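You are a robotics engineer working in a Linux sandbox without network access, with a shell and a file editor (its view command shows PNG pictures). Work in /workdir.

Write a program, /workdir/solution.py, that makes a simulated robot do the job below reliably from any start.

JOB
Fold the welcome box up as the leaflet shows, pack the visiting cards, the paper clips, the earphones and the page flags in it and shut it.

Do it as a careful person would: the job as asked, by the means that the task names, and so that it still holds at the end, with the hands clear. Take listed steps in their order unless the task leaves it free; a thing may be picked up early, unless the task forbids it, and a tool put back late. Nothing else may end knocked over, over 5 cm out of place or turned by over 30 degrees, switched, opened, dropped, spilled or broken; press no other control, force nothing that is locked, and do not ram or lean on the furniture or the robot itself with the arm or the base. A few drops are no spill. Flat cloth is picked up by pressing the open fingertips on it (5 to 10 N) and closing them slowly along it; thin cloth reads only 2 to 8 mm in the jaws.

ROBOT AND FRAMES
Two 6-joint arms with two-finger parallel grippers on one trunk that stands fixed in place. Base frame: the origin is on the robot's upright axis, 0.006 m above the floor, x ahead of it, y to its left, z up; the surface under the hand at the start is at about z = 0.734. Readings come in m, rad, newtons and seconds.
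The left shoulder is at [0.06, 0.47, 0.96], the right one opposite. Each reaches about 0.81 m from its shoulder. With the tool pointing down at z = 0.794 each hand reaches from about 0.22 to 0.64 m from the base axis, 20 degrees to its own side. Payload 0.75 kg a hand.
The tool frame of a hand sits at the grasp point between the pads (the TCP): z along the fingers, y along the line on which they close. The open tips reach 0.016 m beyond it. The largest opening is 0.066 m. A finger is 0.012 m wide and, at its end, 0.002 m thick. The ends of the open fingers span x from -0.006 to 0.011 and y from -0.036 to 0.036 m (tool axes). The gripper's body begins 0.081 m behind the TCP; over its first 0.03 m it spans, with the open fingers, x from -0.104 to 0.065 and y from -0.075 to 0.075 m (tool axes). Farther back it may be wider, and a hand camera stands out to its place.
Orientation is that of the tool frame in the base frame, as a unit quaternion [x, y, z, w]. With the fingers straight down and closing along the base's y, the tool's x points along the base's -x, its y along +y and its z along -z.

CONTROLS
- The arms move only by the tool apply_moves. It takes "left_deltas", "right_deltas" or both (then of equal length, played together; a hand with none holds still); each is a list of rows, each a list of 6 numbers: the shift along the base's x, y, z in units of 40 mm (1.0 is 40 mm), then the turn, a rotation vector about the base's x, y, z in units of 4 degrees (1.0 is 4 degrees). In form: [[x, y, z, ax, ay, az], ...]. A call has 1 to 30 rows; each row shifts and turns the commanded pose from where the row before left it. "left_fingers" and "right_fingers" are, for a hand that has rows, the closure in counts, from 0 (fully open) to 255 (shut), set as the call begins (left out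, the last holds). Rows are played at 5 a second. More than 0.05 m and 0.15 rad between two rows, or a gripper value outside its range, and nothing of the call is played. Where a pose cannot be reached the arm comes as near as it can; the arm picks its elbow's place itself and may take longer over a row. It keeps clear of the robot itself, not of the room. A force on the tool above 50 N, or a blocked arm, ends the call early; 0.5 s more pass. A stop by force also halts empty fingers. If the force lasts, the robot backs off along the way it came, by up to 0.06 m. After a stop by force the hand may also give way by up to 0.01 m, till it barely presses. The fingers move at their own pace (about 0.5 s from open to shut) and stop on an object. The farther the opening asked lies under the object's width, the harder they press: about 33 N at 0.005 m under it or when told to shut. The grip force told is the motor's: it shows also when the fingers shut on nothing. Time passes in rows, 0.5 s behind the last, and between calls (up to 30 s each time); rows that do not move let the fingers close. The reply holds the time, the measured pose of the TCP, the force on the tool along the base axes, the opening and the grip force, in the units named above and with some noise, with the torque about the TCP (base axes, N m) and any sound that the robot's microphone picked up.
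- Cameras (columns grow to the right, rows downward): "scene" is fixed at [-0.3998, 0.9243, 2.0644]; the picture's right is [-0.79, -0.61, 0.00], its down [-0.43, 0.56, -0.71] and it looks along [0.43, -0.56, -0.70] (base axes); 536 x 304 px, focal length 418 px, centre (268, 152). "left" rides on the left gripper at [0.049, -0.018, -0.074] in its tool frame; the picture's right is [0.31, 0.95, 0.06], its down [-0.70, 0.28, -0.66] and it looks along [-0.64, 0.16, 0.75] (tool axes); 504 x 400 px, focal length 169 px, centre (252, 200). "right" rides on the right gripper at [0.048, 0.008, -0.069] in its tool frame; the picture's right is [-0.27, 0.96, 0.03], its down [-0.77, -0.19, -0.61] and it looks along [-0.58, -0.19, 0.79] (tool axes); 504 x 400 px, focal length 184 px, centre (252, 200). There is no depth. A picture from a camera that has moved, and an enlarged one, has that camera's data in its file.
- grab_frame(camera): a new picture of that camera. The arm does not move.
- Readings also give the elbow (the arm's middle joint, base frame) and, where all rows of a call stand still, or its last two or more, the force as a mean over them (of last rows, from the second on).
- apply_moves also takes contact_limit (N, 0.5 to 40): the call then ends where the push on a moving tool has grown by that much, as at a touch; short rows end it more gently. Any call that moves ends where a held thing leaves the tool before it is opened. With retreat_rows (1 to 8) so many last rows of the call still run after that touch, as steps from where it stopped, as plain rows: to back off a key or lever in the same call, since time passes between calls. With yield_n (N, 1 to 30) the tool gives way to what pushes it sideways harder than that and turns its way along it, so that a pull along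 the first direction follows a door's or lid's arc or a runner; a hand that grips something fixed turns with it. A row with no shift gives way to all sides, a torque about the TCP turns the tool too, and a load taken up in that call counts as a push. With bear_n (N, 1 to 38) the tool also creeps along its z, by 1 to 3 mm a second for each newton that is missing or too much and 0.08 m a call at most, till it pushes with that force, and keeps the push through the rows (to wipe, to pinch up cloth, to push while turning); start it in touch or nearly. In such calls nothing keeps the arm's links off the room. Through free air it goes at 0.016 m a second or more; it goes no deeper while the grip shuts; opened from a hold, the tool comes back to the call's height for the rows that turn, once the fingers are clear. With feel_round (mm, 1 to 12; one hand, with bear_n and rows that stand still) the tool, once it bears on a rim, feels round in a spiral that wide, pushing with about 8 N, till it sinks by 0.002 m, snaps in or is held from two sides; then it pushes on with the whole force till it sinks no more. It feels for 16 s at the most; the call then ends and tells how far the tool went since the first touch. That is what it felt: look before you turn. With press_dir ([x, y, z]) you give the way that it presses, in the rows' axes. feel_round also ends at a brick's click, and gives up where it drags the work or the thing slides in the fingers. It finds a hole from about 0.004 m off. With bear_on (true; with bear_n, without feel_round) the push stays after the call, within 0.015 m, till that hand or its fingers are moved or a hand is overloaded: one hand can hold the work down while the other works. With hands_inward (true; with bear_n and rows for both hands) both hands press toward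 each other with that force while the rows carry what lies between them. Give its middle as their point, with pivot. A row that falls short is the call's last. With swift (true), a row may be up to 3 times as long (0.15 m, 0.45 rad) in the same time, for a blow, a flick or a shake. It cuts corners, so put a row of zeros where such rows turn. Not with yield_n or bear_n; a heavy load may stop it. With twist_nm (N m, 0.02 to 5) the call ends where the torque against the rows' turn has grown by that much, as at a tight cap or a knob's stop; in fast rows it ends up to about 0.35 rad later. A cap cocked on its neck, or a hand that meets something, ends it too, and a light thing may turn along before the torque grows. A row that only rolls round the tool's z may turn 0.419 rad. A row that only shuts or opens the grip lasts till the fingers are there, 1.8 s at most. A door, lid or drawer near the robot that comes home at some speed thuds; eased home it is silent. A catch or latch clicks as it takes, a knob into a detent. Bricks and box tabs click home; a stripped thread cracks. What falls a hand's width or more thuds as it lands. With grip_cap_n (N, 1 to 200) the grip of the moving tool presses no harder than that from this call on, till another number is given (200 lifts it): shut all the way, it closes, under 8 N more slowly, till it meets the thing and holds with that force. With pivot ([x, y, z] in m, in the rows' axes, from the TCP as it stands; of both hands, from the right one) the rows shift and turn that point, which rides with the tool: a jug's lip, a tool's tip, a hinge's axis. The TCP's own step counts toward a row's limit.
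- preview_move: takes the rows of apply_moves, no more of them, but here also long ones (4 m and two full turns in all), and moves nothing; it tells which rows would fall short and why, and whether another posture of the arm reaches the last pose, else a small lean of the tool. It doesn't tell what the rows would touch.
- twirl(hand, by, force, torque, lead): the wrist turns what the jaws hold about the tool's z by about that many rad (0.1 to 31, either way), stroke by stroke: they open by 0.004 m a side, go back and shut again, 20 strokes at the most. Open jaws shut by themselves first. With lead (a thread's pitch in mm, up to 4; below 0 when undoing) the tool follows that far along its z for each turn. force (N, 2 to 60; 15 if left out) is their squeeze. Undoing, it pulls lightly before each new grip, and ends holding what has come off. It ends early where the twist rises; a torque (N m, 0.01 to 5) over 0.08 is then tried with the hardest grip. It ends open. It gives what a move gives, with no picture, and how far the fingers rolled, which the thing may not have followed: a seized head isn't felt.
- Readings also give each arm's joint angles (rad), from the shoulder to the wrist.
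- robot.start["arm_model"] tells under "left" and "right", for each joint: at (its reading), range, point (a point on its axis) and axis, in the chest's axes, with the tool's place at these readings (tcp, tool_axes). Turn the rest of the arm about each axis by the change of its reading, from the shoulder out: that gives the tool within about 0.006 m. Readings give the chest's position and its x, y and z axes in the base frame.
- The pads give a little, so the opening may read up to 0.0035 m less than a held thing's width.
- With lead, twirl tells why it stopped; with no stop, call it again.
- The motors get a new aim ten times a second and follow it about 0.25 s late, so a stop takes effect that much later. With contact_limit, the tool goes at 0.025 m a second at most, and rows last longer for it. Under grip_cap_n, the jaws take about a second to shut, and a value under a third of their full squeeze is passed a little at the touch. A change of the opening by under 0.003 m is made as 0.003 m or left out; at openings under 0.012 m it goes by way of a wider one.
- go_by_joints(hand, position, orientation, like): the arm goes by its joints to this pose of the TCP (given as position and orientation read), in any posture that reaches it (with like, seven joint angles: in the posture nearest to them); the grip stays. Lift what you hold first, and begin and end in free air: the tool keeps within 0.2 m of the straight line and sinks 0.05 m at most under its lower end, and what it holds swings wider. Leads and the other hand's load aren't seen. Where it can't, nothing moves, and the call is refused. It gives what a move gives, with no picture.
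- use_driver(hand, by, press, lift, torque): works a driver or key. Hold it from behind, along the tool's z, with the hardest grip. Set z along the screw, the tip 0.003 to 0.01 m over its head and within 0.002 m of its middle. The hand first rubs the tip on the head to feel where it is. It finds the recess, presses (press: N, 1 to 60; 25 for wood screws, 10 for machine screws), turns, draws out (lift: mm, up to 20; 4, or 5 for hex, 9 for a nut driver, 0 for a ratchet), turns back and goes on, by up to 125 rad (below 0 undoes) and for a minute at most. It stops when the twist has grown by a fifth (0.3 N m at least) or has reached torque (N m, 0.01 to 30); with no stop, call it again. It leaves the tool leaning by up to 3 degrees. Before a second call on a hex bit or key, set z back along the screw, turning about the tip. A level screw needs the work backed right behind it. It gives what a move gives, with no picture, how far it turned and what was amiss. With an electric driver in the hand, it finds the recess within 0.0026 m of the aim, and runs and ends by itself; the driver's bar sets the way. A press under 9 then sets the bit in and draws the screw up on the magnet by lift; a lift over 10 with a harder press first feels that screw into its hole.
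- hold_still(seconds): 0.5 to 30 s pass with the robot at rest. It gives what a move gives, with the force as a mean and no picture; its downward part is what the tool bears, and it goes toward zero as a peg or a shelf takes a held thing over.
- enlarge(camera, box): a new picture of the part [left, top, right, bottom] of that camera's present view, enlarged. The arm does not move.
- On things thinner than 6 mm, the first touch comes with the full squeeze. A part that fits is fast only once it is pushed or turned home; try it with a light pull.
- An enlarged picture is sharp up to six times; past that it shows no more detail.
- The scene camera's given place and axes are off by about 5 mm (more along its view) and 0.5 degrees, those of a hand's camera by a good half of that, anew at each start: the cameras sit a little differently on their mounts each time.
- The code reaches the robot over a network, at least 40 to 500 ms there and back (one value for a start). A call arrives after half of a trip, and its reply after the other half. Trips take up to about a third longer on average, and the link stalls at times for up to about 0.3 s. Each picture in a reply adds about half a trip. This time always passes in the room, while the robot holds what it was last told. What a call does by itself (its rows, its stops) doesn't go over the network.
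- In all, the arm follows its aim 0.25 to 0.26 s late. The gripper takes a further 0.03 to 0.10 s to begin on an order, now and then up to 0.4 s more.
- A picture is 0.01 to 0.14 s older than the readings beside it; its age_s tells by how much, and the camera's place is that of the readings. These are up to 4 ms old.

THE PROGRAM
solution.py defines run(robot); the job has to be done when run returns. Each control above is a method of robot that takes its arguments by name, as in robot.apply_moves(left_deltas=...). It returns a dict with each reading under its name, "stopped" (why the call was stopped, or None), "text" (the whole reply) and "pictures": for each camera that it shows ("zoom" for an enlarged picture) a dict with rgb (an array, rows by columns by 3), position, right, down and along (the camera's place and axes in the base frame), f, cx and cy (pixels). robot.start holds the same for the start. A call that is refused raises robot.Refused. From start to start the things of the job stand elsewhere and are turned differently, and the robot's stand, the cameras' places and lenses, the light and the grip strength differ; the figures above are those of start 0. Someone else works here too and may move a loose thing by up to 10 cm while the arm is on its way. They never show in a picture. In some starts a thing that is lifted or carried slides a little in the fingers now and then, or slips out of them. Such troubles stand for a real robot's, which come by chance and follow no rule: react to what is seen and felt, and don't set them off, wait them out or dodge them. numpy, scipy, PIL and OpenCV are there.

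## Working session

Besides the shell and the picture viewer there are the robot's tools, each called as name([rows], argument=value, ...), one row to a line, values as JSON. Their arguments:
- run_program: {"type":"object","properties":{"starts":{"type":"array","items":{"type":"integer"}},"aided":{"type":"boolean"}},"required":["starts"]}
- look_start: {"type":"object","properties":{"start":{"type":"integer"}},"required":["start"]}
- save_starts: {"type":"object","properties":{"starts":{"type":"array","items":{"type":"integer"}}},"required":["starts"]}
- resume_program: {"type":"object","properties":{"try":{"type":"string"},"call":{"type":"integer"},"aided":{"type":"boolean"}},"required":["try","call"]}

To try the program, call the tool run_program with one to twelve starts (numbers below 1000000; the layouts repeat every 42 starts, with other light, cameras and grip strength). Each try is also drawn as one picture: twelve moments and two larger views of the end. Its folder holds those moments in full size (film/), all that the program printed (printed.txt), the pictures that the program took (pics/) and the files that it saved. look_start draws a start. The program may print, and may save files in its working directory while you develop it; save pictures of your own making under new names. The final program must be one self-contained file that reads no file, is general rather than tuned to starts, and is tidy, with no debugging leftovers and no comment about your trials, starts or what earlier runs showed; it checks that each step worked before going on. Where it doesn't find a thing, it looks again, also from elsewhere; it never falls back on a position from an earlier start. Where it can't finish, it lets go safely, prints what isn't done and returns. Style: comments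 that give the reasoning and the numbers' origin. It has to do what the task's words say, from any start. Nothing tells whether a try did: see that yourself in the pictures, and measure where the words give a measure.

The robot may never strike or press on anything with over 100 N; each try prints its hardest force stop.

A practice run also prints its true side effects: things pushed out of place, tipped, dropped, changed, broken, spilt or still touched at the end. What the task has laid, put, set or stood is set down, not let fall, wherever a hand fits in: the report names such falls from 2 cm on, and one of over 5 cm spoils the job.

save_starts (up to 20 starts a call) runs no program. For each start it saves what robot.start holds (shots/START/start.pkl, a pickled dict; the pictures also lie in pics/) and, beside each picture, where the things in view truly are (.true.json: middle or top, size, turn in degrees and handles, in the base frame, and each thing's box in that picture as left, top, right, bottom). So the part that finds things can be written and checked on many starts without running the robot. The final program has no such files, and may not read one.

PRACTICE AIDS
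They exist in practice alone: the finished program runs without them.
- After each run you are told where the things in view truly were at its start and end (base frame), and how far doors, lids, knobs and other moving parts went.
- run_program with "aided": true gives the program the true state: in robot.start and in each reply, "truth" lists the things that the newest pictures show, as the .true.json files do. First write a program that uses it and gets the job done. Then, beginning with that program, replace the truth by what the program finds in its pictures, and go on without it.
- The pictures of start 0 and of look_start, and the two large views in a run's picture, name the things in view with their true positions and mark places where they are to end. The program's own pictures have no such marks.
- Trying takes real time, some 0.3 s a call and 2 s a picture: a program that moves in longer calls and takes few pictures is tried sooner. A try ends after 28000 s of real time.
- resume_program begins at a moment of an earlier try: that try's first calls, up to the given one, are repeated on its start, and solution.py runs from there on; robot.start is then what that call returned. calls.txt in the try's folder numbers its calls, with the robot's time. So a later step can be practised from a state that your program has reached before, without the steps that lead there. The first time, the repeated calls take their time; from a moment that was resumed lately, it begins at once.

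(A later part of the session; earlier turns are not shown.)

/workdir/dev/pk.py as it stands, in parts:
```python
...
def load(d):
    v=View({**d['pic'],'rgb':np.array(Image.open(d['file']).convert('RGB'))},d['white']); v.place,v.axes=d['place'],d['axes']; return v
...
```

```bash
cd /workdir && cat dev/stock.py
```

```text
# montage of the last look into the box before shutting, for each start of a run
import sys,glob,json,numpy as np,cv2
ims=[]
for d in sorted(glob.glob('runs/%s_*'%sys.argv[1])):
    F=sorted(glob.glob(d+'/pics/*.json'),key=lambda f:int(f.split('/')[-1].split('_')[0]))
    f=[f for f in F if json.load(open(f))['position'][2]>0.93][-1]
    im=cv2.imread(f[:-4]+'png')[60:330,90:410].copy();cv2.putText(im,d.split('start')[1],(4,22),0,.8,(0,0,255),2);ims.append(im)
ims+=[ims[0]*0]*(-len(ims)%5)
cv2.imwrite('pics/m.png',cv2.resize(np.vstack([np.hstack(ims[i:i+5]) for i in range(0,len(ims),5)]),None,fx=.85,fy=.85,interpolation=cv2.INTER_AREA))
```

View /workdir/pics/m.png

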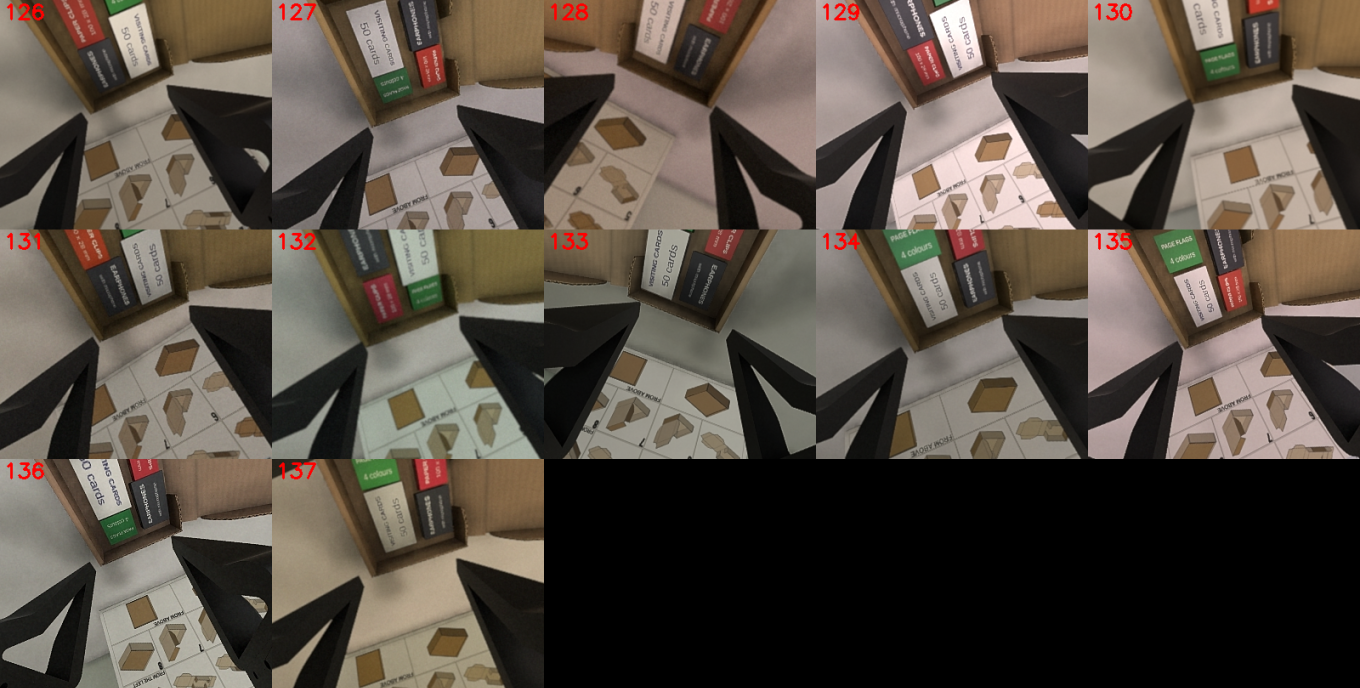

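View /workdir/runs/109_start128/film.png

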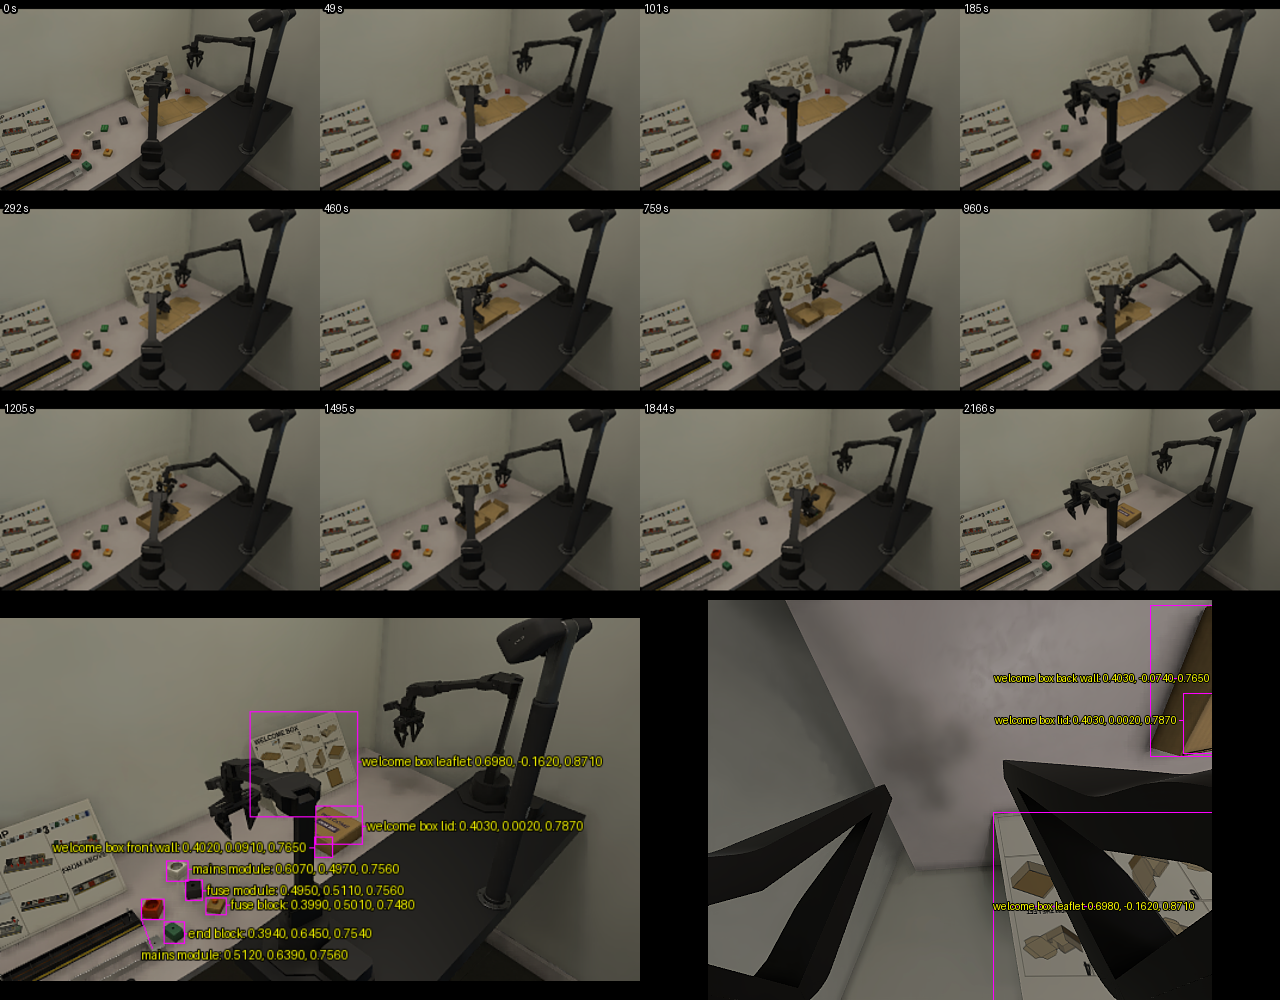

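```bash
cd /workdir && for d in runs/109_*; do echo "== $d"; cat $d/printed.txt | tail -5; done; ls runs/109_start128; grep -n -i -E "truth|pickle|open\(|imwrite|np\.save|np\.load|start [0-9]|run [0-9]|trial|earlier run" solution.py
```

```text
== runs/109_start126
The box is folded, packed and shut.
== runs/109_start127
The box is folded, packed and shut.
== runs/109_start128
The box is folded, packed and shut.
== runs/109_start129
The box is folded, packed and shut.
== runs/109_start130
The box is folded, packed and shut.
== runs/109_start131
The box is folded, packed and shut.
== runs/109_start132
The box is folded, packed and shut.
== runs/109_start133
The box is folded, packed and shut.
== runs/109_start134
The box is folded, packed and shut.
== runs/109_start135
The box is folded, packed and shut.
== runs/109_start136
The box is folded, packed and shut.
== runs/109_start137
The box is folded, packed and shut.
calls.txt
film
film.png
pics
printed.txt
solution.py
```

```bash
cd /workdir && python3 - <<'E'
import glob,json,numpy as np,cv2
ims=[]
for s in (128,129,133):
    d='runs/109_start%d'%s
    F=sorted(glob.glob(d+'/pics/*.json'),key=lambda f:int(f.split('/')[-1].split('_')[0]))
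    f=[f for f in F if json.load(open(f))['position'][2]>0.93][-1]
    im=cv2.imread(f[:-4]+'png')[:260].copy();cv2.putText(im,str(s),(4,22),0,.8,(0,0,255),2);ims.append(im)
cv2.imwrite('pics/m2.png',np.hstack(ims))
E
grep -il -E "thud|slip|left the tool|leaves the tool" runs/109_*/calls.txt; head -5 runs/109_start128/calls.txt; sed -n 1,60p solution.py
```

```text
1 0.2 s grab_frame
2 0.8 s grab_frame
3 1.3 s grab_frame
4 5.6 s apply_moves
5 7.7 s apply_moves
"""Folds the welcome box, packs the four things in it and shuts it.

The hands' cameras find the flat blank, which then serves as the target for calibrating both arms.
Packs that are in the way are set aside, and the blank is slid to where both hands reach all of it.
The creases are made in the leaflet's order, one hand holding the box while the other folds. Card
springs back, so each crease is bent well past its place, held, and then measured in a picture.
The back wall is laid down once more while the lid's wings and flap are creased against the table.
The packs go in side by side, and the lid is kept shut by its flap, tucked behind the front wall.
"""
import re
from collections import defaultdict, namedtuple
from contextlib import suppress
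from itertools import product

import cv2
import numpy as np
from scipy import ndimage, optimize
from scipy.spatial.transform import Rotation

# ======================================================================== geometry
# Lengths are in mm, angles in degrees and forces in N; only joint angles are in rad.

EX, EY, EZ = np.eye(3)
ZERO = np.zeros(3)
norm = np.linalg.norm


class Trouble(Exception):
    """A step has not worked."""


def until(done, attempts, trouble):
    """Yields the attempts one by one for as long as done() is false."""
    for attempt in attempts:
        if done():
            return
        yield attempt
    if not done():
        raise Trouble(trouble)


def unit(vector):
    return np.asarray(vector, float) / norm(vector)


def sin(degrees):
    return np.sin(np.radians(degrees))


def cos(degrees):
    return np.cos(np.radians(degrees))


def spin(vector):
    """The matrix of a rotation vector (rad)."""
    return cv2.Rodrigues(np.asarray(vector, float))[0]


def spin_of(matrix):
    """The rotation vector (rad) of a matrix."""
```

View /workdir/pics/m2.png

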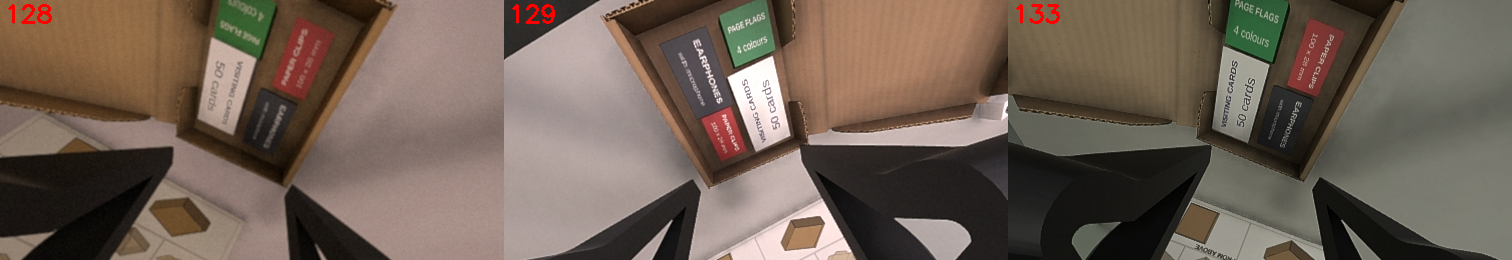

